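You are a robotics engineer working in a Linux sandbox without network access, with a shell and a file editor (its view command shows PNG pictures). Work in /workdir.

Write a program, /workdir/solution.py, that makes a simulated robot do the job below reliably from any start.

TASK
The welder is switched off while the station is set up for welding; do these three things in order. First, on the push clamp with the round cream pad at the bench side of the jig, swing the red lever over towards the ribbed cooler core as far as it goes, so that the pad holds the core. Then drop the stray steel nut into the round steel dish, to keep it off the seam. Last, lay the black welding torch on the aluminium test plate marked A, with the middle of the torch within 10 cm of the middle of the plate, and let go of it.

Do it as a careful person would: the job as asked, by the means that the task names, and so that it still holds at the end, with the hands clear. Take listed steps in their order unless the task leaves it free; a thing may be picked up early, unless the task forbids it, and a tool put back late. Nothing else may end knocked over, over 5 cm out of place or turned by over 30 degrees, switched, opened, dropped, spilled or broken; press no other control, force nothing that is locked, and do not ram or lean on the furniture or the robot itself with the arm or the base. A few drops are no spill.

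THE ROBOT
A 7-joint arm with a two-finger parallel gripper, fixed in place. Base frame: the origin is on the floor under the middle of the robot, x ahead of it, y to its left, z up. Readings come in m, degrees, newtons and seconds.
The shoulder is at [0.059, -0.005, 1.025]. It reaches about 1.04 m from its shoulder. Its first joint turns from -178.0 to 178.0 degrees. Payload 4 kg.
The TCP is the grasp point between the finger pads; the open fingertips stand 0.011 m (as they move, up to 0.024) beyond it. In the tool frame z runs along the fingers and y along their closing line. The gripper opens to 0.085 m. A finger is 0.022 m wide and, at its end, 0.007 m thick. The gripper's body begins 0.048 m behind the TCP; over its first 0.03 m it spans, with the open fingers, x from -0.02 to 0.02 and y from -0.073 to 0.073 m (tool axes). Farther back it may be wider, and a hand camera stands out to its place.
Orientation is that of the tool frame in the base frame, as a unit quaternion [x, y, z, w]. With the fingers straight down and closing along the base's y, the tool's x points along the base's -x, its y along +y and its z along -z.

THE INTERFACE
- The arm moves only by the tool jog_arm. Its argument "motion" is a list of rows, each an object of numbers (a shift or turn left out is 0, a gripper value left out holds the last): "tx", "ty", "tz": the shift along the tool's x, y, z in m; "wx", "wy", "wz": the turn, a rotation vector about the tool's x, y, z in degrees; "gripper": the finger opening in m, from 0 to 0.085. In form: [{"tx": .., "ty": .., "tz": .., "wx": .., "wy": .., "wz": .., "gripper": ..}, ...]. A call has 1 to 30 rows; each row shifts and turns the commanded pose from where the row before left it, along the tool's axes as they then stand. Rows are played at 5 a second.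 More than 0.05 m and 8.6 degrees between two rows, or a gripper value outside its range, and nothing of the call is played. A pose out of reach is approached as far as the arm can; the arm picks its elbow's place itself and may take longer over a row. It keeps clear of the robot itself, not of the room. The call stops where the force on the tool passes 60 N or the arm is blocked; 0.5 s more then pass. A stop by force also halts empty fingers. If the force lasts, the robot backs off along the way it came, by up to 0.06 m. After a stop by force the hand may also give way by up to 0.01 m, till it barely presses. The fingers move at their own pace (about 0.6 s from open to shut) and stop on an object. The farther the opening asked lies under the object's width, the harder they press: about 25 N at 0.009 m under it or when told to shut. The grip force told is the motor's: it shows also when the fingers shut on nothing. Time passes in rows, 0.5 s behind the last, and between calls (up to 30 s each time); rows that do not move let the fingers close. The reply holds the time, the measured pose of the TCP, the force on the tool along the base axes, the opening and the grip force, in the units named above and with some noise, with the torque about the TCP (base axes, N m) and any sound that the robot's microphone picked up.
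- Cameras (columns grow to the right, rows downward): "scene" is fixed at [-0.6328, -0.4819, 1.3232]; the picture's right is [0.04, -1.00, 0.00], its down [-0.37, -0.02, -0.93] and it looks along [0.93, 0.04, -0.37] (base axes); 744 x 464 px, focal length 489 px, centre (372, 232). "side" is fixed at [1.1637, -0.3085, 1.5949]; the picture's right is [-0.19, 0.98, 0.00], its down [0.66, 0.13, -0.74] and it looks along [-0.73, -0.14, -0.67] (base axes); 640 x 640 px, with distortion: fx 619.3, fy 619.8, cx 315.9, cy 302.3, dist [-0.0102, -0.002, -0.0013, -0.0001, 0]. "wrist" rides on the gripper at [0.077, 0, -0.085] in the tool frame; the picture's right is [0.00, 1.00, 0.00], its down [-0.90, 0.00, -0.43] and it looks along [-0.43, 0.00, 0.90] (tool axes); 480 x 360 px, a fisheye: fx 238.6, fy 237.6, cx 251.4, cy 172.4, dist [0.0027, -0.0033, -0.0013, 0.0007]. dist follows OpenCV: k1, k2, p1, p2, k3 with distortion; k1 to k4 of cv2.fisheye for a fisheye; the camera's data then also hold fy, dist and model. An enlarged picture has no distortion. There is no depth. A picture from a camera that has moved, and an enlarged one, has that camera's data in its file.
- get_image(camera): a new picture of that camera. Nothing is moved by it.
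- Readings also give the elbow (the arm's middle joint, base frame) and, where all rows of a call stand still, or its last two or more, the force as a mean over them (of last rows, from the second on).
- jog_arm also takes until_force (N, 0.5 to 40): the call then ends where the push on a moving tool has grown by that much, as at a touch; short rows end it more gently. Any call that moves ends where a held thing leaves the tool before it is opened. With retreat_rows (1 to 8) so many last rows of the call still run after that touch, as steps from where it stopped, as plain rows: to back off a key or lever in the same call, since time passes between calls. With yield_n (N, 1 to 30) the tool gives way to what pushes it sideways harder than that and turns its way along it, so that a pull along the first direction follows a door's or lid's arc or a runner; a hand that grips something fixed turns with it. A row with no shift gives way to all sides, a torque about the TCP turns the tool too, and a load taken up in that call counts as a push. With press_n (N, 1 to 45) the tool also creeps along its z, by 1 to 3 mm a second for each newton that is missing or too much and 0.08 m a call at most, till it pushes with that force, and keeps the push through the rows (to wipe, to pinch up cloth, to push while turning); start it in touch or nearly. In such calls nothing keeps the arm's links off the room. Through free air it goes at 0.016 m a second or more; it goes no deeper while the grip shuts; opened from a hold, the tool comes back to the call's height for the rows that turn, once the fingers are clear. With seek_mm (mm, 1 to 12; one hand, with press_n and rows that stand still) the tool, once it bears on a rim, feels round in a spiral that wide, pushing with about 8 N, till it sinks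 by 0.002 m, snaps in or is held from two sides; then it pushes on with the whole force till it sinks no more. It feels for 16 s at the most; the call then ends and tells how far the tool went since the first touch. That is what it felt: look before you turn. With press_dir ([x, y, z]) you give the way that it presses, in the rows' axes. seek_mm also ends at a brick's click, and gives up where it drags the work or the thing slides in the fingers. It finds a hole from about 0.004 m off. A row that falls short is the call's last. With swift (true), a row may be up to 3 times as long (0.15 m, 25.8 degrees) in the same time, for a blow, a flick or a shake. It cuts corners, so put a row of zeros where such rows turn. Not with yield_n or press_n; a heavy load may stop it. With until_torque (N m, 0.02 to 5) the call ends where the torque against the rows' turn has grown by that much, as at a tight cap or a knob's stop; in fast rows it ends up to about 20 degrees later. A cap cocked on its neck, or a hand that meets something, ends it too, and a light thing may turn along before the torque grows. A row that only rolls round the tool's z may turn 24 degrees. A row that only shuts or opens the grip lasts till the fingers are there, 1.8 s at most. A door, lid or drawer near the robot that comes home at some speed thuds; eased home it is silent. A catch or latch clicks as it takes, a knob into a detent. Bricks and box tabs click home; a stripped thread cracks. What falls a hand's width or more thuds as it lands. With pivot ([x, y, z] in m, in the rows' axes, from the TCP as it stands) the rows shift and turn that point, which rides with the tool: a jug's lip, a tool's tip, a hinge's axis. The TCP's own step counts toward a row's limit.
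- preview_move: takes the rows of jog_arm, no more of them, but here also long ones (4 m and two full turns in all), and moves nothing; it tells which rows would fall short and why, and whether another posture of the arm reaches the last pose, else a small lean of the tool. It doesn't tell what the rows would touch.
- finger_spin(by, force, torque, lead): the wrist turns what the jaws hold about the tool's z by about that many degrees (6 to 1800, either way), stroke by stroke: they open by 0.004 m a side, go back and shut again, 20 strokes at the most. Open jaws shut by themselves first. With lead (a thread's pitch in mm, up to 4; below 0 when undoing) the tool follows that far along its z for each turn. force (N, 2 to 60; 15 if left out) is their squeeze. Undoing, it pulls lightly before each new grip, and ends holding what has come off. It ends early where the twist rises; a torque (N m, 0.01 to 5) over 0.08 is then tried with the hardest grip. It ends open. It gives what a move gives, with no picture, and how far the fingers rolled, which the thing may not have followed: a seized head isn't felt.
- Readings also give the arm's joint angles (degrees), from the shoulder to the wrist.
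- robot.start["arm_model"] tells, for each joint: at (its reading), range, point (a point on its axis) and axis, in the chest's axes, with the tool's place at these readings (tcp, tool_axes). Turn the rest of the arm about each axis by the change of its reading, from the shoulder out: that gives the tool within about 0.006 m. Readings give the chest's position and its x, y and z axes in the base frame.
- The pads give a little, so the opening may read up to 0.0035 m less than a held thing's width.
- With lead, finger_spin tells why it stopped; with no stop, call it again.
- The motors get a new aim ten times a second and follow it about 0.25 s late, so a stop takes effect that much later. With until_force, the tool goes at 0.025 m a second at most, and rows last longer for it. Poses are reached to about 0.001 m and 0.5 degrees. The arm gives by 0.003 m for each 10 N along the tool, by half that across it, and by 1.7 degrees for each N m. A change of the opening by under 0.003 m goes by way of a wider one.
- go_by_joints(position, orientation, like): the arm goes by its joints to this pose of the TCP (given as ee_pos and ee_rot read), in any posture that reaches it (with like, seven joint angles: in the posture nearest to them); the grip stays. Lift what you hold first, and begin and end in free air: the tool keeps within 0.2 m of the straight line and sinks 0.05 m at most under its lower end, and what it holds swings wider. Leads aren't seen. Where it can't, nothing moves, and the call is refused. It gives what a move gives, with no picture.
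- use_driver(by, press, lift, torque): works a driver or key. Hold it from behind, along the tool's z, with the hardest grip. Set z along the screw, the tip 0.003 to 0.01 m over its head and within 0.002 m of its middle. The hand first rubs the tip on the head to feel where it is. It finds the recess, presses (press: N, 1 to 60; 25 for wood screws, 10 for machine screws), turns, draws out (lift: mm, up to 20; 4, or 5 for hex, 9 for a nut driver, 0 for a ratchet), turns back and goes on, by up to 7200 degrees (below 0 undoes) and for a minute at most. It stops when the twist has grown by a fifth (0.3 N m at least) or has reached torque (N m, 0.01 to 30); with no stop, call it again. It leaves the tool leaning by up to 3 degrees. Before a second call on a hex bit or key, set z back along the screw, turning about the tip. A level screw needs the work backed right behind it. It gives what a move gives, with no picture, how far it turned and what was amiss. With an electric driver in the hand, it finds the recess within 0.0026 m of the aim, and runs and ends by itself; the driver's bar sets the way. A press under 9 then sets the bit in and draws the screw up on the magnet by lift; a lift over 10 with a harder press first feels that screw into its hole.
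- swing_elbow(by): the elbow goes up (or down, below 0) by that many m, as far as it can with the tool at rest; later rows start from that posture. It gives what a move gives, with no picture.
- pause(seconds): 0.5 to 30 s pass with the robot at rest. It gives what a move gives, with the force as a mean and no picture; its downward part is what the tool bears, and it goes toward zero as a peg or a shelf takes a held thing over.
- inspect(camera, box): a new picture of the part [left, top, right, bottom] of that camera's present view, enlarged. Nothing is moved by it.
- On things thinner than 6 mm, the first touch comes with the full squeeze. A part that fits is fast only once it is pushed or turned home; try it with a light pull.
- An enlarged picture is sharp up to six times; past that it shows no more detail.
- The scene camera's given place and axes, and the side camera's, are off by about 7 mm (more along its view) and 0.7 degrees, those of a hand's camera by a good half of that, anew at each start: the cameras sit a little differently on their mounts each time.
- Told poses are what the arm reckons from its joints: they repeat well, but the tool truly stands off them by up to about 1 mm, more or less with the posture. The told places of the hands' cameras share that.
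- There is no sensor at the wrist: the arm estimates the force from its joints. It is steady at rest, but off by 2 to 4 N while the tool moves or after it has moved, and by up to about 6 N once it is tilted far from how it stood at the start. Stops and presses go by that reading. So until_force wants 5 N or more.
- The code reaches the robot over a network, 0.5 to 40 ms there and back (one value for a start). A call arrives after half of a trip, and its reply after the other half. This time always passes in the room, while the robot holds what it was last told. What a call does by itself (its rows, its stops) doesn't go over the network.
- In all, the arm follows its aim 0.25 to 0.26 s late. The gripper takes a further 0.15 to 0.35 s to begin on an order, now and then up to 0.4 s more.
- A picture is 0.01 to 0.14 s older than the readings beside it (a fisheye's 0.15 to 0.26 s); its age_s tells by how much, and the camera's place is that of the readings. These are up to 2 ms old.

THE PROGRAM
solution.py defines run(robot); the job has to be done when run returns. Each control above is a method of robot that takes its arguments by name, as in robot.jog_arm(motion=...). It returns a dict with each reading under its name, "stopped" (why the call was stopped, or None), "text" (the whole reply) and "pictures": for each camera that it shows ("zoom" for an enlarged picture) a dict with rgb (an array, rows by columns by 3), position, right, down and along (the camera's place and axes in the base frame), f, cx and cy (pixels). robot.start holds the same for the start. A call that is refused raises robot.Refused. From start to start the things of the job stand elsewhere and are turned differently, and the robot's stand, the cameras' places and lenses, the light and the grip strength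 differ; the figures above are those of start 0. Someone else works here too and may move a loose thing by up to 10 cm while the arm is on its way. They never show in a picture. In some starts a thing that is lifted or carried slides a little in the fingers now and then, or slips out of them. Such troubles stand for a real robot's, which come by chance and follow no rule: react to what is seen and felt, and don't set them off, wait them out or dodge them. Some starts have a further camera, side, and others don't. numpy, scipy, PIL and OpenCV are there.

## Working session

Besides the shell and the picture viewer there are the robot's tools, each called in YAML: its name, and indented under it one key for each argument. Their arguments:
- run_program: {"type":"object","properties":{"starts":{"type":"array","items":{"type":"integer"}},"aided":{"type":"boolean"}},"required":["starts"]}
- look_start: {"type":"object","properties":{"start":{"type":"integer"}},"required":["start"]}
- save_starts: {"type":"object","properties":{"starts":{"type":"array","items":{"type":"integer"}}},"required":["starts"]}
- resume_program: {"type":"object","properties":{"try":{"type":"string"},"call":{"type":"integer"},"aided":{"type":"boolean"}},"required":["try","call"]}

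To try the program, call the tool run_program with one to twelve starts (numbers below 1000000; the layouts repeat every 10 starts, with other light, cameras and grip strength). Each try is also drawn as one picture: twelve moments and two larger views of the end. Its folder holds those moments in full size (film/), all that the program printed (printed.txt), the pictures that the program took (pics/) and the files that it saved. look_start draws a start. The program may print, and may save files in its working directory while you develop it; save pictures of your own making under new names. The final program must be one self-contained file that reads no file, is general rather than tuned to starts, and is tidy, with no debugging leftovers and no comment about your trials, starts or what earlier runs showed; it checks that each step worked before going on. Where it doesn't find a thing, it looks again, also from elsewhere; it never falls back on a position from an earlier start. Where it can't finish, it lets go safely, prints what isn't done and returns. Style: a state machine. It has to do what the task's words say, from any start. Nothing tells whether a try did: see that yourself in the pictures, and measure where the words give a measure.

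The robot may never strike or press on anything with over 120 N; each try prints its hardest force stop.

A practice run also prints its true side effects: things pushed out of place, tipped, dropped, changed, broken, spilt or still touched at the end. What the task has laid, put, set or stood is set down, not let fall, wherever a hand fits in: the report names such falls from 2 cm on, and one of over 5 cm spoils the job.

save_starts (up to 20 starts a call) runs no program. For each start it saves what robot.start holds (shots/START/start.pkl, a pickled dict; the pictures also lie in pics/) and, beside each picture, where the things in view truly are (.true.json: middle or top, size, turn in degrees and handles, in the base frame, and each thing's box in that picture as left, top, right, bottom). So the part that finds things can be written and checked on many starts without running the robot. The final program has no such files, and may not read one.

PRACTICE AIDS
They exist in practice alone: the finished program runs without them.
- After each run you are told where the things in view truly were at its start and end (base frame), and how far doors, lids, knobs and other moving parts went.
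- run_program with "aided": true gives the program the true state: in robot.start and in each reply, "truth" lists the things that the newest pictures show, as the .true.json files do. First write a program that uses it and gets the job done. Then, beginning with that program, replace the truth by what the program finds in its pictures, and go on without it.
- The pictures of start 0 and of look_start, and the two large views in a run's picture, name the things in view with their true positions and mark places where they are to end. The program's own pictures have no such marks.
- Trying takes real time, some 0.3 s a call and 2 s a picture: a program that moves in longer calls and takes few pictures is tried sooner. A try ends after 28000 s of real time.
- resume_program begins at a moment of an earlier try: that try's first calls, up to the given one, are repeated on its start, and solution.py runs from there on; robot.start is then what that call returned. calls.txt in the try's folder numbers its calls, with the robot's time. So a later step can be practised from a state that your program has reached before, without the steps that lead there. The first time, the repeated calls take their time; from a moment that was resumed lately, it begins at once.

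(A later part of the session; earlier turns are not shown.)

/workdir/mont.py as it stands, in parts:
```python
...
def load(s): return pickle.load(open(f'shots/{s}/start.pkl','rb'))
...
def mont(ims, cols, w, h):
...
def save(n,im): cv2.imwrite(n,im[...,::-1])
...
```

View /workdir/v/a.png

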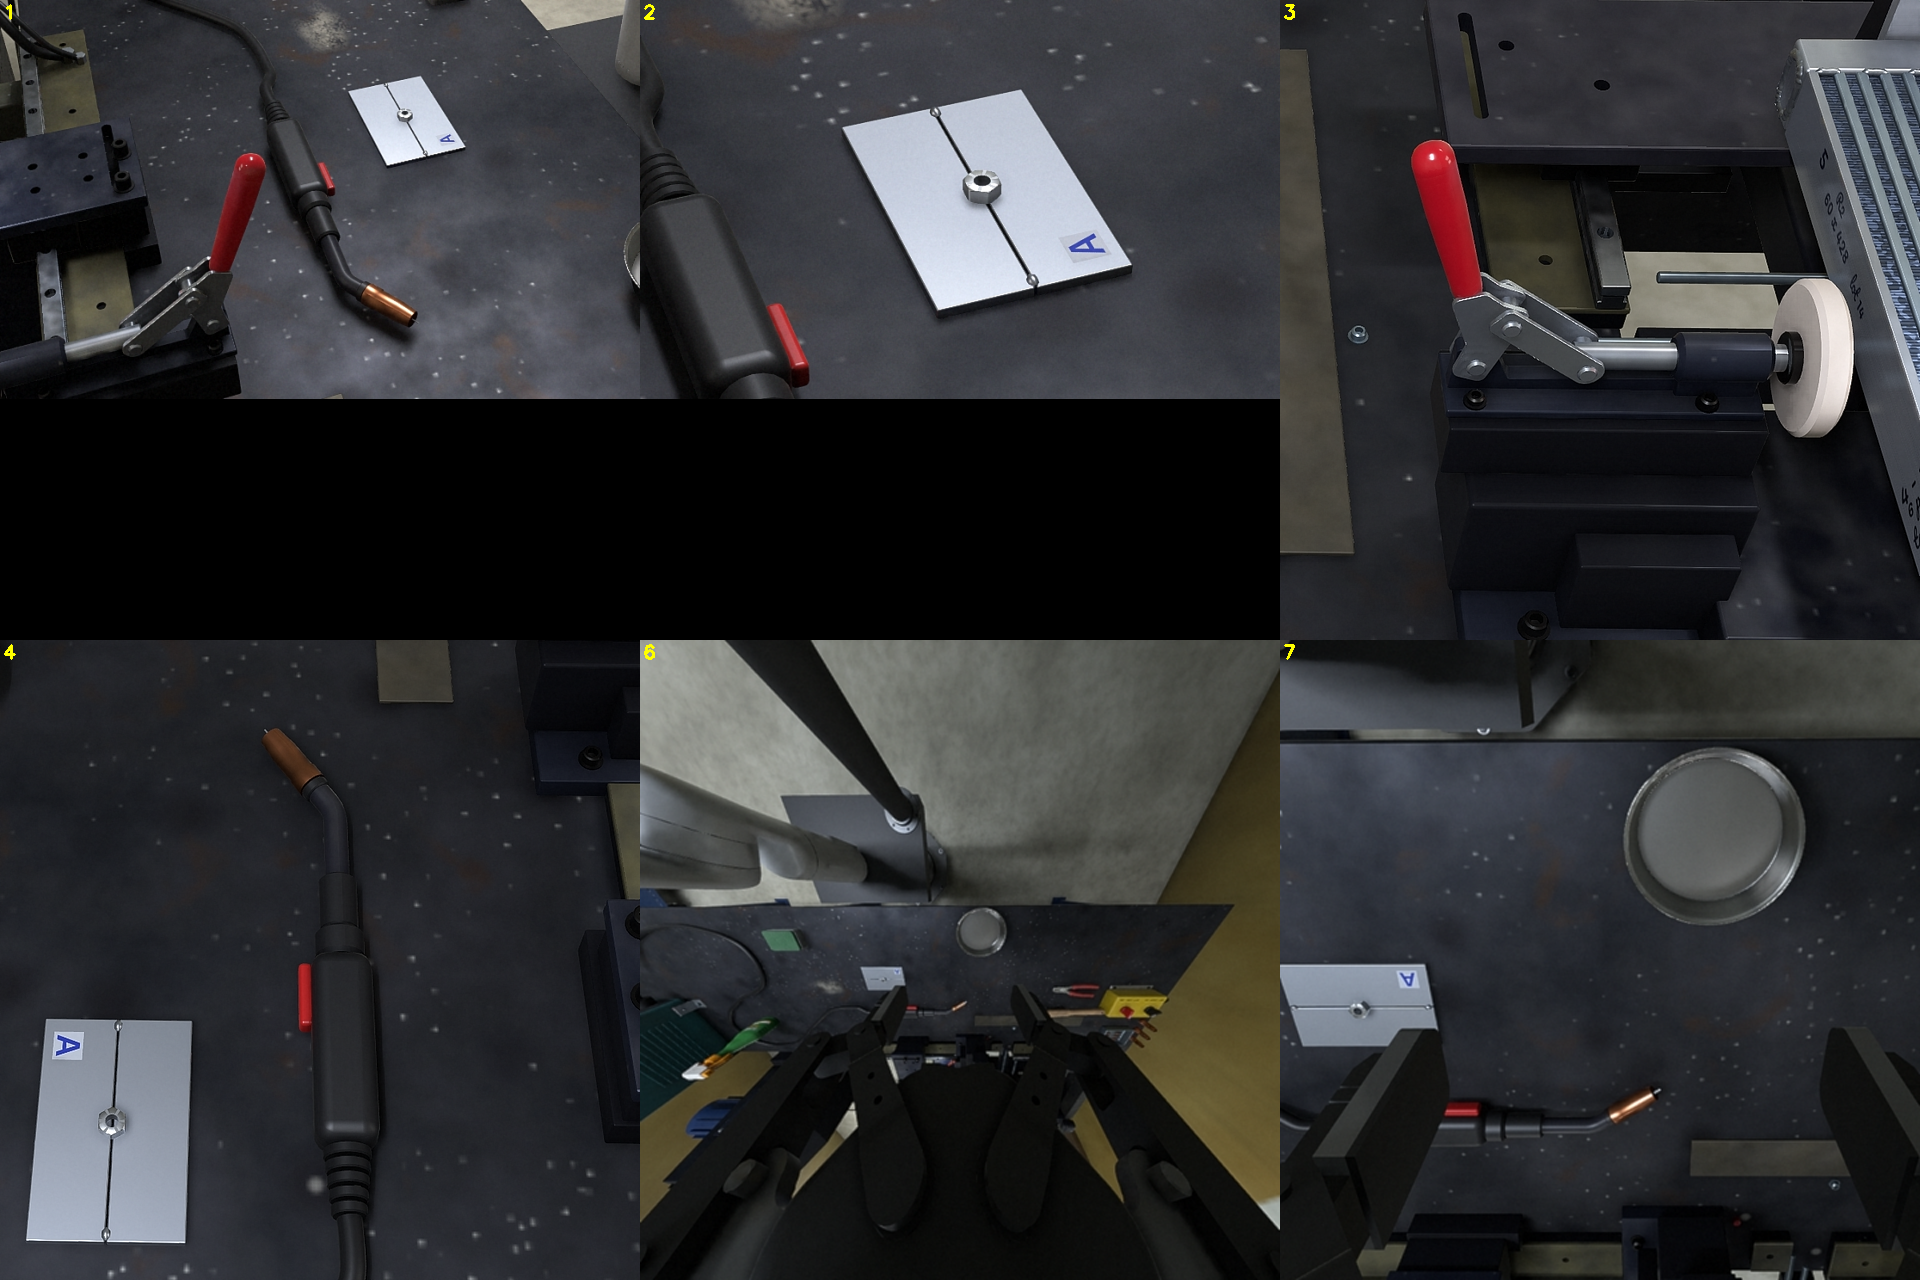

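```bash
mkdir -p /workdir/parts; cd /workdir; cat > parts/arm.py <<'E'
import cv2
import numpy as np
from scipy import ndimage
from scipy.optimize import least_squares
from scipy.spatial.transform import Rotation

UP = np.array([0.0, 0.0, 1.0])
OPEN = 0.085


def unit(v):
    v = np.asarray(v, float)
    return v / np.linalg.norm(v)


def level(v):
    """The horizontal part of v."""
    return np.array([v[0], v[1], 0.0])


def turn(axis, degrees):
    return Rotation.from_rotvec(unit(axis) * np.radians(degrees)).as_matrix()


def hand_axes(ahead, lean, roll=0.0):
    """Tool axes with the camera towards `ahead`, the fingers leaning that way from straight down."""
    x = unit(level(ahead))
    y = np.cross(-UP, x)
    return turn(x, roll) @ turn(y, lean) @ np.column_stack([x, y, -UP])


class Arm:
    def __init__(self, robot):
        self.robot = robot
        self.last = robot.start
        model = robot.start["arm_model"]
        chest = np.array(robot.start["chest axes"]).T
        origin = np.array(robot.start["chest position"])
        self.zero = np.array(model["at"])
        self.limits = np.array(model["range"])
        self.points = origin + np.array(model["point"]) @ chest.T
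        self.axes = np.array(model["axis"]) @ chest.T
        self.tcp = origin + chest @ model["tcp"]
        self.tool = chest @ np.array(model["tool_axes"]).T
        self.shoulder = np.array([*self.points[0][:2], self.points[1][2]])

    @property
    def pos(self):
        return np.array(self.last["ee_pos"])

    @property
    def rot(self):
        return Rotation.from_quat(self.last["ee_rot"]).as_matrix()

    @property
    def force(self):
        return np.array(self.last["contact_force"])

    @property
    def width(self):
        return self.last["grip_width"]

    def forward(self, joints):
        rot, shift = np.eye(3), np.zeros(3)
        for point, axis, angle in zip(self.points, self.axes, joints - self.zero):
            step = cv2.Rodrigues(axis * np.radians(angle))[0]
            shift = shift + rot @ (point - step @ point)
            rot = rot @ step
        return rot @ self.tcp + shift, rot @ self.tool

    def posture(self, pos, rot):
        """Elbow-up joint angles that reach the pose with room to spare, or None."""
        out = pos - 0.3 * rot[:, 2] - self.shoulder
        seed = np.array([np.degrees(np.arctan2(out[1], out[0])), 35, 0, 60, 0, 60, 0])
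        low, high = self.limits[:, 0] + 4, self.limits[:, 1] - 4
        low[3] = 22

        def miss(joints):
            p, r = self.forward(joints)
            return np.r_[1000 * (p - pos), 300 * cv2.Rodrigues(r @ rot.T)[0].ravel(), 0.03 * joints[2]]

        fit = least_squares(miss, np.clip(seed, low + 1, high - 1), bounds=(low, high), max_nfev=40)
        return fit.x if np.linalg.norm(fit.fun[:6]) < 1.0 else None

    def travel(self, pos, rot):
        self.last = self.robot.go_by_joints(position=[float(v) for v in pos],
                                            orientation=Rotation.from_matrix(rot).as_quat().tolist(),
                                            like=self.posture(pos, rot).tolist())
        return self.last["stopped"]

    def follow(self, poses, step=0.035, grip=None, **options):
        rows, here, facing = [], self.pos, self.rot
        for pos, rot in poses:
            spin = Rotation.from_matrix(facing.T @ rot).as_rotvec(degrees=True)
            count = int(max(np.linalg.norm(pos - here) / step, np.linalg.norm(spin) / 7.0)) + 1
            shift = (pos - here) / count
            for _ in range(count):
                rows.append(dict(zip(("tx", "ty", "tz", "wx", "wy", "wz"), map(float, (*facing.T @ shift, *spin / count)))))
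                facing = facing @ Rotation.from_rotvec(spin / count, degrees=True).as_matrix()
            here = pos
        if grip is not None:
            rows[0]["gripper"] = grip
        for first in range(0, len(rows), 30):
            self.last = self.robot.jog_arm(motion=rows[first:first + 30], **options)
            if self.last["stopped"]:
                break
        return self.last["stopped"]

    def move(self, pos, rot=None, **options):
        return self.follow([(pos, self.rot if rot is None else rot)], **options)

    def grip(self, width):
        self.last = self.robot.jog_arm(motion=[{"gripper": width}, {}, {}])
        return self.width

    def rest(self, seconds=0.5):
        self.last = self.robot.pause(seconds=seconds)
        return self.force
E
cat > parts/exp1.py <<'E'

def st(arm, tag):
    r=arm.last
    T={t['name']:t for t in r.get('truth',[])}
    print(tag,'t',r['clock'],'p',r['ee_pos'],'F',r['contact_force'],'w',r['grip_width'],r['grasp_force'],'q',r['joint angles'],'stop',r['stopped'],'lever',T.get('front push clamp lever',{}).get('now'), {k:v for k,v in r.items() if 'sound' in k or 'hear' in k})

def run(robot):
    arm=Arm(robot)
    T={t['name']:t for t in robot.start['truth']}
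    L=T['front push clamp lever']; piv=np.array(L['pivot']); ax=-np.array(L['axis']); push=np.cross(ax,UP)
    R=hand_axes(push,55)
    arm.travel(piv-0.25*push+0.27*UP,R); st(arm,'view')
    robot.get_image(camera='wrist')
    arm.grip(0.010); st(arm,'grip')
    def pose(a, r=0.118):
        d=turn(ax,a)@UP; n=np.cross(ax,d)
        lean=np.interp(a,[-17,55],[60,45])
        R=hand_axes(push,lean)
        return piv+r*d-0.010*n-0.023*R[:,2],R
    p,R=pose(-17)
    arm.move(p-0.06*push,R); st(arm,'pre')
    robot.get_image(camera='wrist')
    arm.move(p-0.02*push,R); st(arm,'pre')
    for a in list(range(-17,44,6))+list(range(46,66,2)):
        s=arm.move(*pose(a),step=0.005,until_force=40); st(arm,f'a{a} {np.round(pose(a)[0],4)}')
        if a in(-11,25,50): robot.inspect(camera='side',box=[391, 138, 598, 345])
        if s or np.linalg.norm(arm.force)>40: print(arm.last['text']); break
    robot.inspect(camera='side',box=[391, 138, 598, 345])
    arm.move(arm.pos-0.08*arm.rot[:,2]); st(arm,'back')
    robot.inspect(camera='side',box=[391, 138, 598, 345])
    robot.get_image(camera='wrist')
E
cat parts/arm.py parts/exp1.py > solution.py
python3 -c "
exec(open('parts/arm.py').read())
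from mont import *
import time
class R: pass
for s in (0,3,5):
    r=R(); r.start=load(s); a=Arm(r)
    print(a.forward(np.array(r.start['joint angles'])), a.shoulder)
    print(hand_axes([1,0,0],30))
    t=time.time()
    for lean in (0,20,25,30,35,40):
        print(lean,a.posture(np.array([0.43,-0.77,0.8]),hand_axes([0.5,-0.866,0],lean)))
    print(time.time()-t)
"
```

```text
(array([ 0.36206855, -0.10096184,  1.16451604]), array([[-9.99999001e-01,  4.01734836e-04, -1.49914868e-03],
       [ 4.00215504e-04,  9.99999628e-01,  9.13616726e-04],
       [ 1.49951496e-03,  9.13015330e-04, -9.99998629e-01]])) [ 6.0000e-02 -2.2400e-04  1.0248e+00]
[[ 0.8660254  0.         0.5      ]
 [ 0.        -1.         0.       ]
 [ 0.5        0.        -0.8660254]]
0 None
20 None
25 None
30 [-63.41223702  71.35292682   7.5039788   35.50557785 -13.17610458
  43.80270423  11.0877889 ]
35 [-64.89803377  68.02181909   1.96150849  46.09063525  -9.15167714
  31.27616284  11.44214572]
40 [-65.30841609  66.00750263   1.09915202  54.290821   -13.04249076
  20.27749094  16.05482922]
0.18433427810668945
(array([ 0.3743649 , -0.03326238,  1.16467358]), array([[-9.99998844e-01,  3.10121490e-03,  8.58459498e-04],
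       [ 3.10019602e-03,  9.99998269e-01, -1.65197505e-03],
       [-8.60780929e-04, -1.65043179e-03, -9.99998847e-01]])) [ 6.0000e-02 -1.2000e-05  1.0248e+00]
[[ 0.8660254  0.         0.5      ]
 [ 0.        -1.         0.       ]
 [ 0.5        0.        -0.8660254]]
0 None
20 None
25 None
30 [-6.53733467e+01  7.14794118e+01  3.12851514e-02  3.52247764e+01
 -3.95987361e+00  4.34722732e+01  7.53406981e+00]
35 [-64.02515794  68.0092262    4.587147    46.1199022  -13.06766151
  31.52020141  13.46545085]
40 [-65.15116193  66.01471172   1.51998988  54.26079987 -13.86946349
  20.35525502  16.57412008]
0.16359996795654297
(array([0.37626727, 0.0088463 , 1.16462765]), array([[-1.00000135e+00,  5.62518259e-04,  2.77170859e-04],
       [ 5.62688806e-04,  1.00000092e+00,  9.05006100e-04],
       [-2.76322108e-04,  9.05843167e-04, -9.99999652e-01]])) [6.0000e-02 8.8000e-05 1.0249e+00]
[[ 0.8660254  0.         0.5      ]
 [ 0.        -1.         0.       ]
 [ 0.5        0.        -0.8660254]]
0 None
20 None
25 None
30 [-65.24632412  71.49536962   0.56289509  35.23316873  -4.62877252
  43.47788166   7.79959201]
35 [-64.5371469   68.05607322   3.09653543  46.0690314  -10.85933365
  31.38205088  12.32342507]
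40 [-65.15776459  66.04957539   1.53291644  54.25421337 -13.92709775
  20.34611949  16.62178454]
0.15298724174499512
```

run_program:
  starts: [2]
  aided: true

```text
start 2: the program ran to its end; ended at 37 s after 33 calls; force stops 0; side effects: none; picture: runs/003_start2/film.png
truly, at the start (base frame, m): front push clamp lever middle [0.712, 0.393, 0.997], turned to 72.0 degrees (shut 0.0, open 72.0); nut middle [0.43, 0.03, 0.78], turned -90.0 degrees; steel parts dish middle [0.247, 0.381, 0.791], turned -80.0 degrees; welding torch middle [0.562, 0.149, 0.788], turned -145.0 degrees; aluminium test plate middle [0.43, 0.03, 0.773], turned -90.0 degrees
truly, at the end (base frame, m): front push clamp lever middle [0.777, 0.393, 0.969], turned to -0.0 degrees (shut 0.0, open 72.0); nut middle [0.43, 0.03, 0.78], turned -90.0 degrees; steel parts dish middle [0.247, 0.381, 0.791], turned -80.0 degrees; welding torch middle [0.562, 0.149, 0.788], turned -145.0 degrees; aluminium test plate middle [0.43, 0.03, 0.773], turned -90.0 degrees; front push clamp link middle [0.789, 0.393, 0.938], turned to -0.0 degrees (shut 0.0, open 36.0); front push clamp plunger middle [0.93, 0.393, 0.938], slid to 0.0007 (shut 0.0, open 0.035); gas nozzle middle [0.55, 0.312, 0.788], turned -145.0 degrees; rusty steel flat bar middle [0.65, 0.615, 0.772], turned -90.0 degrees; aluminium cooler core middle [1.164, 0.391, 0.925], turned -90.0 degrees; middle right clamp bar middle [1.085, 0.114, 1.012], turned to 0.0 degrees (shut 0.0, open 116.0); front right clamp lever middle [0.97, 0.017, 1.045], turned to 70.0 degrees (shut 0.0, open 70.0); front right clamp bar middle [0.97, 0.022, 1.113], turned to 116.2 degrees (shut 0.0, open 116.0); torch trigger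 middle [0.557, 0.117, 0.788], slid to -0.0 (shut 0.0, open 0.005); middle right clamp lever middle [1.085, 0.07, 1.062], turned to -0.0 degrees (shut 0.0, open 70.0)
truly, parts that move: front push clamp lever turns from 0 (shut) to 72 (open) degrees: 72 at the start, -0 to 72 on the way, -0 at the end; front push clamp link turns from 0 (shut) to 36 (open) degrees: 36.2 at the start, -0 to 36.2 on the way, -0 at the end; front push clamp plunger slides from 0 (shut) to 35 (open) mm: 34.5 at the start, 0.7 to 34.5 on the way, 0.7 at the end; torch trigger slides from 0 (shut) to 5 (open) mm: -0 at the start, -0 to -0 on the way, -0 at the end; front right clamp bar turns from 0 (shut) to 116 (open) degrees: 116.2 at the start, 116.2 to 116.2 on the way, 116.2 at the end; front right clamp lever turns from 0 (shut) to 70 (open) degrees: 70 at the start, 70 to 70 on the way, 70 at the end; middle right clamp bar turns from 0 (shut) to 116 (open) degrees: 0 at the start, 0 to 0 on the way, 0 at the end; middle right clamp lever turns from 0 (shut) to 70 (open) degrees: -0 at the start, -0 to -0 on the way, -0 at the end
e lever 23.6 {}
a37 [0.7717 0.393  1.0534] t 26.4 p [0.7718, 0.3927, 1.0536] F [-1.7, -2.6, 0.0] w 0.0092 0.2 q [37.5, 47.5, -4.3, 52.1, 44.9, 47.9, -60.7] stop None lever 18.2 {}
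a43 [0.7822 0.393  1.0467] t 27.5 p [0.782, 0.3928, 1.047] F [-0.9, -2.3, 1.4] w 0.0092 0.7 q [36.4, 49.9, -5.8, 47.5, 43.1, 50.5, -56.9] stop None lever 12.8 {}
a46 [0.7871 0.393  1.0429] t 28.4 p [0.7857, 0.3928, 1.044] F [-5.3, -3.8, 2.7] w 0.0096 1.3 q [35.9, 50.5, -6.1, 46.8, 42.6, 50.4, -56.6] stop None lever 10.7 {}
a48 [0.7903 0.393  1.0402] t 29.3 p [0.7884, 0.3927, 1.0425] F [-9.8, -6.7, 3.6] w 0.0099 2.5 q [35.2, 51.3, -7.0, 45.0, 41.7, 51.4, -55.0] stop None lever 9.3 {}
a50 [0.7934 0.393  1.0375] t 30.2 p [0.7913, 0.3931, 1.0404] F [-14.4, -7.2, 7.1] w 0.0099 3.6 q [35.3, 52.3, -7.0, 43.0, 41.4, 52.7, -54.1] stop None lever 7.8 {}
a52 [0.7964 0.393  1.0346] t 31.1 p [0.7952, 0.3929, 1.037] F [-16.4, -7.6, 9.2] w 0.0109 4.6 q [35.0, 53.1, -7.3, 41.9, 41.1, 52.9, -53.1] stop None lever 5.3 {}
a54 [0.7993 0.393  1.0317] t 32.0 p [0.8016, 0.3931, 1.0298] F [-11.9, -6.5, 8.1] w 0.0099 2.9 q [34.7, 54.2, -7.3, 40.8, 40.9, 52.7, -53.0] stop None lever -0.0 {}
a56 [0.802  0.393  1.0285] t 32.7 p [0.8022, 0.3929, 1.0298] F [-12.8, -7.4, 9.0] w 0.0106 3.9 q [34.1, 54.8, -8.4, 38.9, 39.9, 54.2, -50.9] stop None lever -0.0 {}
a58 [0.8045 0.393  1.0253] t 33.6 p [0.8022, 0.3929, 1.0297] F [-18.0, -7.4, 12.8] w 0.0106 5.0 q [34.5, 54.6, -7.7, 39.7, 40.4, 53.4, -52.2] stop None lever -0.0 {}
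a60 [0.8069 0.393  1.0219] t 34.5 p [0.8027, 0.3932, 1.0297] F [-26.8, -12.2, 20.3] w 0.0112 7.1 q [34.6, 55.0, -7.6, 39.1, 40.3, 53.8, -52.1] stop None lever -0.0 {}
a62 [0.8092 0.393  1.0185] t 35.6 p [0.8037, 0.393, 1.0294] F [-41.2, -16.0, 29.5] w 0.0129 11.5 q [34.5, 55.4, -7.6, 38.1, 40.1, 54.3, -51.5] stop None lever -0.0 {}
clock: 35.6
ee_pos: [0.8037, 0.393, 1.0294]
ee_rot: [0.924, -0.002, 0.383, 0.002]
contact_force: [-41.2, -16.0, 29.5]
moment: [-0.48, 0.77, -0.24]
grip_width: 0.0129
grasp_force: 11.5
joint angles: [34.5, 55.4, -7.6, 38.1, 40.1, 54.3, -51.5]
elbow: [0.348, 0.192, 1.264]
joints allow a turn about the tool's z of: [130.0, -230.0]
chest position: [-0.002, -0.0006, 1.0247]
chest axes: [[1.0, 0.0, 0.002], [0.0, 1.0, 0.0008], [-0.002, -0.0008, 1.0]]
back t 36.8 p [0.7848, 0.396, 1.0318] F [-0.7, -2.5, 2.9] w 0.0092 0.1 q [35.1, 52.1, -8.3, 44.5, 42.2, 52.5, -54.9] stop stopped in row 3: the held thing left the tool; the commanded pose is now the measured one lever -0.0 {}
```

View /workdir/runs/003_start2/film.png

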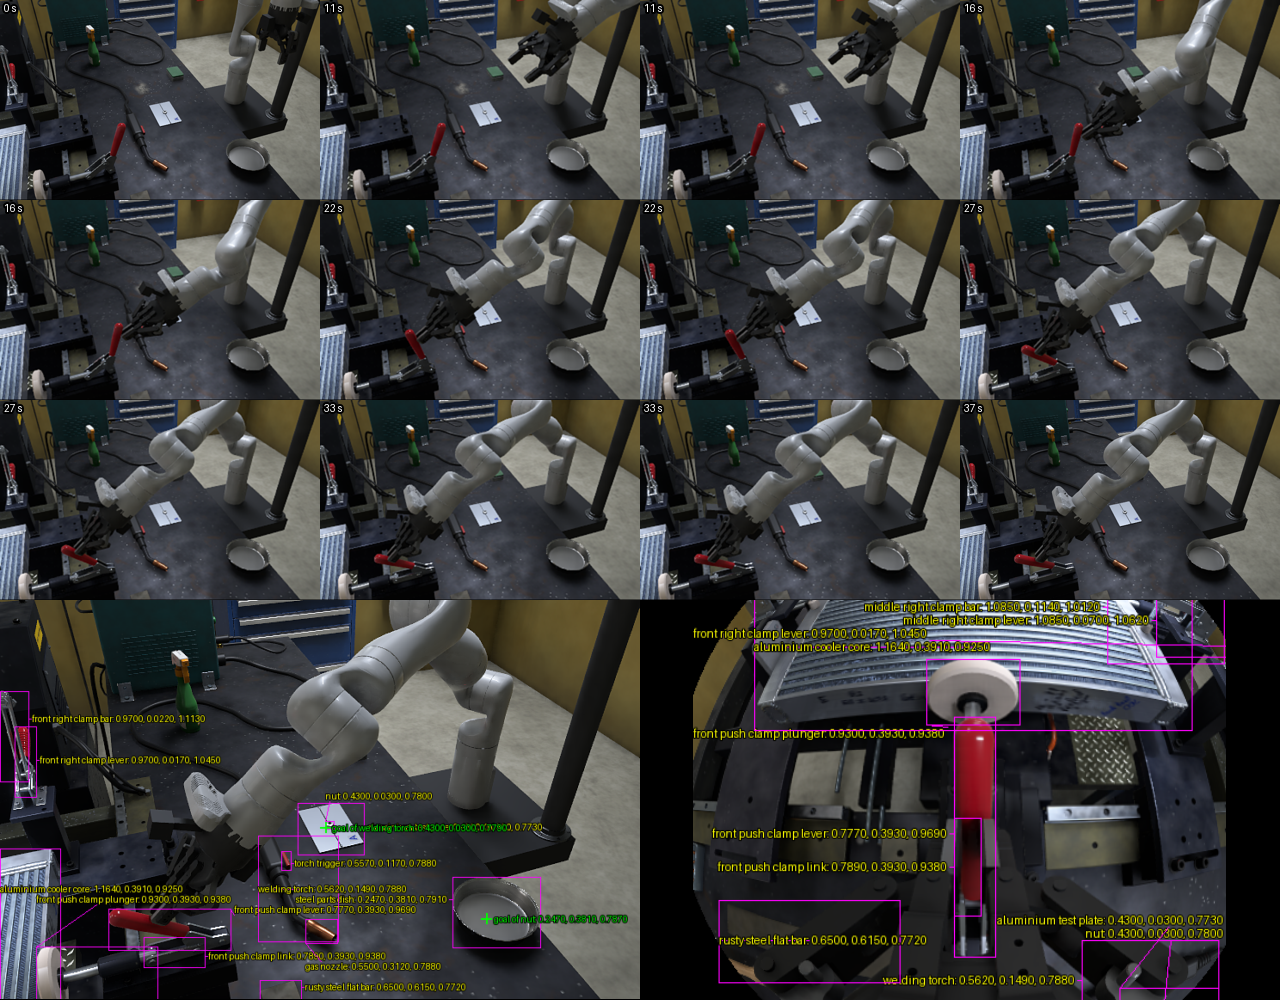

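```bash
cd /workdir; head -14 runs/003_start2/printed.txt | cut -c1-200; ls runs/003_start2/pics | grep png; python3 -c "
from mont import *
import glob
ims=[(f[-13:],cv2.imread(f)[...,::-1]) for f in sorted(glob.glob('runs/003_start2/pics/*.png'))[3:]]
save('v/a.png',mont(ims,4,480,480))"
```

```text
view t 10.7 p [0.4758, 0.393, 1.2076] F [-0.2, -2.6, -0.7] w 0.0851 0.1 q [70.7, 15.7, 4.4, 82.5, 54.1, 66.0, -83.1] stop None lever 72.0 {}
grip t 12.3 p [0.4758, 0.3931, 1.2075] F [-0.4, -2.6, 0.1] w 0.0092 0.1 q [70.6, 15.7, 4.4, 82.5, 54.1, 66.0, -83.1] stop None lever 72.0 {}
pre t 14.1 p [0.6023, 0.3925, 1.0595] F [0.3, -3.2, 1.0] w 0.0092 0.0 q [63.6, 30.9, 13.2, 92.8, 73.0, 40.5, -106.9] stop None lever 72.0 {}
pre t 15.1 p [0.6425, 0.3932, 1.0596] F [0.1, -3.3, 0.0] w 0.0092 0.1 q [59.1, 33.8, 12.6, 87.2, 70.5, 38.3, -101.7] stop None lever 72.0 {}
a-17 [0.662  0.393  1.0594] t 16.4 p [0.6612, 0.3933, 1.0591] F [-0.5, -3.1, 1.4] w 0.0092 0.1 q [57.1, 35.3, 12.3, 84.6, 69.5, 37.4, -99.5] stop None lever 69.2 {}
a-11 [0.674  0.393  1.0639] t 17.5 p [0.6736, 0.3931, 1.0636] F [-1.2, -3.3, -2.8] w 0.0092 0.5 q [54.5, 35.7, 10.4, 81.5, 65.9, 37.7, -94.4] stop None lever 63.6 {}
a-5 [0.6864 0.393  1.067 ] t 18.6 p [0.687, 0.3927, 1.0673] F [-2.9, -2.9, -1.4] w 0.0092 0.5 q [51.5, 36.4, 8.1, 78.1, 62.2, 38.2, -88.5] stop None lever 57.4 {}
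a1 [0.6989 0.393  1.0689] t 19.7 p [0.6983, 0.3931, 1.0693] F [-2.6, -5.0, -0.5] w 0.0096 1.0 q [49.2, 37.5, 6.1, 74.5, 59.0, 39.6, -83.7] stop None lever 52.3 {}
a7 [0.7116 0.393  1.0695] t 20.8 p [0.7118, 0.3928, 1.0694] F [-2.3, -3.2, -0.6] w 0.0092 0.9 q [46.4, 38.8, 3.7, 70.7, 55.6, 40.8, -78.3] stop None lever 46.2 {}
a13 [0.7243 0.393  1.0688] t 21.9 p [0.7241, 0.3932, 1.069] F [-2.9, -3.9, -1.2] w 0.0096 1.1 q [44.4, 40.2, 2.0, 67.1, 53.1, 42.1, -74.7] stop None lever 40.6 {}
a19 [0.7367 0.393  1.0668] t 23.0 p [0.7371, 0.3936, 1.0667] F [-0.2, -2.4, 0.9] w 0.0092 0.2 q [42.3, 41.6, 0.3, 63.9, 50.9, 42.8, -71.1] stop None lever 34.7 {}
a25 [0.7489 0.393  1.0636] t 24.1 p [0.7481, 0.393, 1.0638] F [-1.3, -2.1, 1.5] w 0.0092 0.2 q [40.7, 43.3, -1.1, 60.4, 49.0, 44.2, -67.7] stop None lever 29.7 {}
a31 [0.7606 0.393  1.0591] t 25.2 p [0.761, 0.3929, 1.0588] F [-2.9, -2.1, 0.5] w 0.0092 0.5 q [39.0, 45.7, -3.0, 55.6, 46.6, 46.7, -63.5] stop None lever 23.6 {}
a37 [0.7717 0.393  1.0534] t 26.4 p [0.7718, 0.3927, 1.0536] F [-1.7, -2.6, 0.0] w 0.0092 0.2 q [37.5, 47.5, -4.3, 52.1, 44.9, 47.9, -60.7] stop None lever 18.2 {}
000_scene.png
000_side.png
000_wrist.png
003_wrist.png
006_wrist.png
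011_zoom.png
019_zoom.png
027_zoom.png
035_zoom.png
037_zoom.png
038_wrist.png
```

View /workdir/v/a.png

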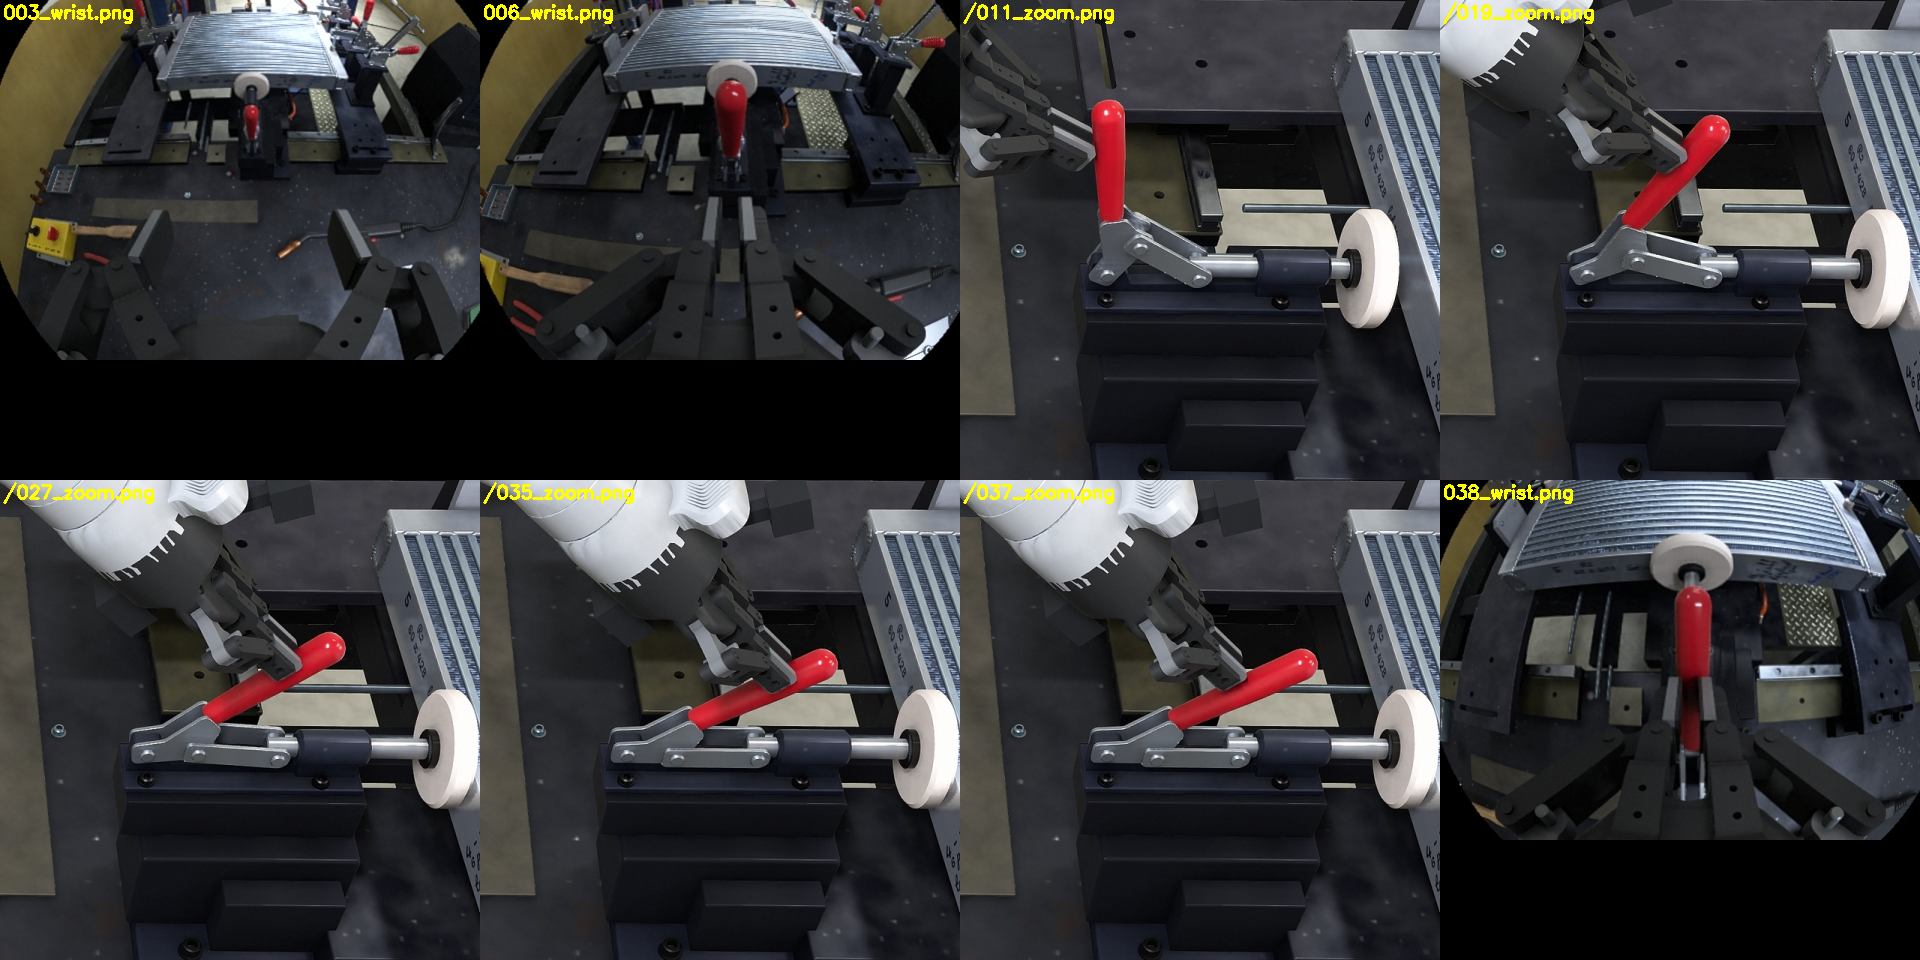

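```bash
cd /workdir
cat > parts/exp2.py <<'E'

TR={}
def st(arm, tag):
    r=arm.last
    for t in r.get('truth',[]): TR[t['name']]=t
    print(tag,'t',r['clock'],'p',r['ee_pos'],'F',r['contact_force'],'M',r['moment'],'w',r['grip_width'],r['grasp_force'],'q',r['joint angles'],'stop',r['stopped'], [l for l in r['text'].split('\n') if 'ound' in l or 'hear' in l])

def shot(robot,tag,zoom=None):
    o=robot.get_image(camera='wrist')
    if zoom: robot.inspect(camera='wrist',box=zoom)
    for t in o.get('truth',[]): TR[t['name']]=t
    print('   shot',tag,[(n,TR[n]['centre'],TR[n].get('yaw')) for n in ('nut','steel parts dish','welding torch','aluminium test plate')])

def lean_for(arm,pts,ahead):
    for lean in range(0,60,5):
        R=hand_axes(ahead,lean)
        if all(arm.posture(p,R) is not None for p in pts): return lean,R

def view(arm,target,dist):
    ahead=unit(level(target-arm.shoulder))
    for lean in range(25,70,5):
        R=hand_axes(ahead,lean)
        along=R@np.array([-0.43,0,0.9])
        p=target-dist*along-R@np.array([0.077,0,-0.085])
        if arm.posture(p,R) is not None: return p,R

def run(robot):
    arm=Arm(robot); st(arm,'start')
    nut=np.array(TR['nut']['centre'])
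    arm.travel(*view(arm,nut+[0,0,0],0.5)); st(arm,'view'); shot(robot,'high',[120,40,380,300])
    arm.move(*view(arm,nut,0.25)); st(arm,'view'); shot(robot,'mid',[200,120,300,220])
    nut=np.array(TR['nut']['centre']); yaw=TR['nut']['yaw']
    out=unit(level(nut-arm.shoulder))
    ahead=max((turn(UP,yaw+60*k)[:,0] for k in range(6)),key=lambda a:a@out)
    lean,R=lean_for(arm,[nut+0.02*UP,nut+0.07*UP],ahead); print('lean',lean)
    a=np.radians(lean); tip=0.0235
    off=0.5*min(0.022*np.cos(a),0.005/max(np.tan(a),1e-3))-0.0025*np.tan(a)
    corner=nut-0.004*UP-off*ahead
    g=corner-R@np.array([-0.011,0,tip])
    arm.move(g+0.05*UP,R,grip=0.04); st(arm,'above'); shot(robot,'above',[190,120,310,240])
    arm.move(g+0.012*UP,R); st(arm,'near')
    arm.move(g-0.008*UP,R,step=0.002,until_force=6); st(arm,f'touch {g}'); print(arm.last['text'])
    arm.move(arm.pos+0.0025*UP); st(arm,'up')
    arm.grip(0.0); st(arm,'grip'); shot(robot,'grip',[190,140,310,260])
    arm.move(arm.pos+0.055*UP); st(arm,'lift'); shot(robot,'lift',[190,140,310,260])
    dish=np.array(TR['steel parts dish']['centre'])
    ahead=unit(level(dish-arm.shoulder))
    lean,R2=lean_for(arm,[dish+0.02*UP,dish+0.07*UP],ahead); print('lean',lean)
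    held=R.T@(nut-g)
    d=dish*[1,1,0]+[0,0,0.835]-R2@held
    arm.move(d,R2,step=0.025); st(arm,'over dish'); shot(robot,'dish')
    dish=np.array(TR['steel parts dish']['centre']); d=dish*[1,1,0]+[0,0,0.835]-R2@held
    arm.move(d,R2,step=0.025)
    arm.move(d-0.03*UP,R2,step=0.02)
    arm.move(d-0.07*UP,R2,step=0.002,until_force=6); st(arm,f'touch dish {arm.pos+R2@held}')
    arm.move(arm.pos+0.004*UP)
    arm.grip(0.04); st(arm,'open')
    arm.move(d+0.02*UP,R2); arm.move(*view(arm,dish,0.3),grip=OPEN); st(arm,'view'); shot(robot,'dish2',[170,90,330,250])
    t=TR['welding torch']; c=np.array(t['centre']); B=turn(UP,t['yaw']+145)
    arm.move(*view(arm,c,0.4)); st(arm,'view'); shot(robot,'torch',[110,40,390,320])
    t=TR['welding torch']; c=np.array(t['centre']); B=turn(UP,t['yaw']+145)
    h=c+B@np.array([0.02,-0.075,0]); axis=B[:,1]
    plate=np.array(TR['aluminium test plate']['centre'])
    goal=plate*[1,1,0]+[0,0,0.794]-0.04*axis
    ahead=axis*np.sign(axis@(h-arm.shoulder))
    lean,R=lean_for(arm,[h,h+0.08*UP,goal,goal+0.08*UP],ahead); print('lean',lean)
    g=h-0.008*R[:,2]+0.002*UP
    arm.move(g+0.10*UP,R); st(arm,'above'); shot(robot,'above torch')
    arm.move(g,R,step=0.015,grip=0.07); st(arm,'at'); arm.rest(); st(arm,'rest')
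    arm.grip(0.0); st(arm,'grip'); shot(robot,'gripped')
    arm.move(g+0.02*UP,R,step=0.005); st(arm,'lift'); arm.rest(); st(arm,'rest'); shot(robot,'lifted'); print(TR['welding torch'])
    robot.get_image(camera='side');robot.get_image(camera='scene')
    g2=goal-h+g
    arm.move(g2+0.015*UP,R,step=0.01); st(arm,'carried'); arm.rest(); st(arm,'rest'); shot(robot,'carried'); print(TR['welding torch'])
    arm.move(g2-0.01*UP,R,step=0.002,until_force=8); st(arm,f'down {g2}')
    arm.grip(0.07); st(arm,'open')
    arm.move(arm.pos+0.1*UP,R,step=0.02); 
    arm.move(*view(arm,plate+0.05*axis,0.4),grip=OPEN); st(arm,'view'); shot(robot,'end',[110,40,390,320]); print(TR['welding torch'])
E
cat parts/arm.py parts/exp2.py > solution.py
```

```text
(no output)
```

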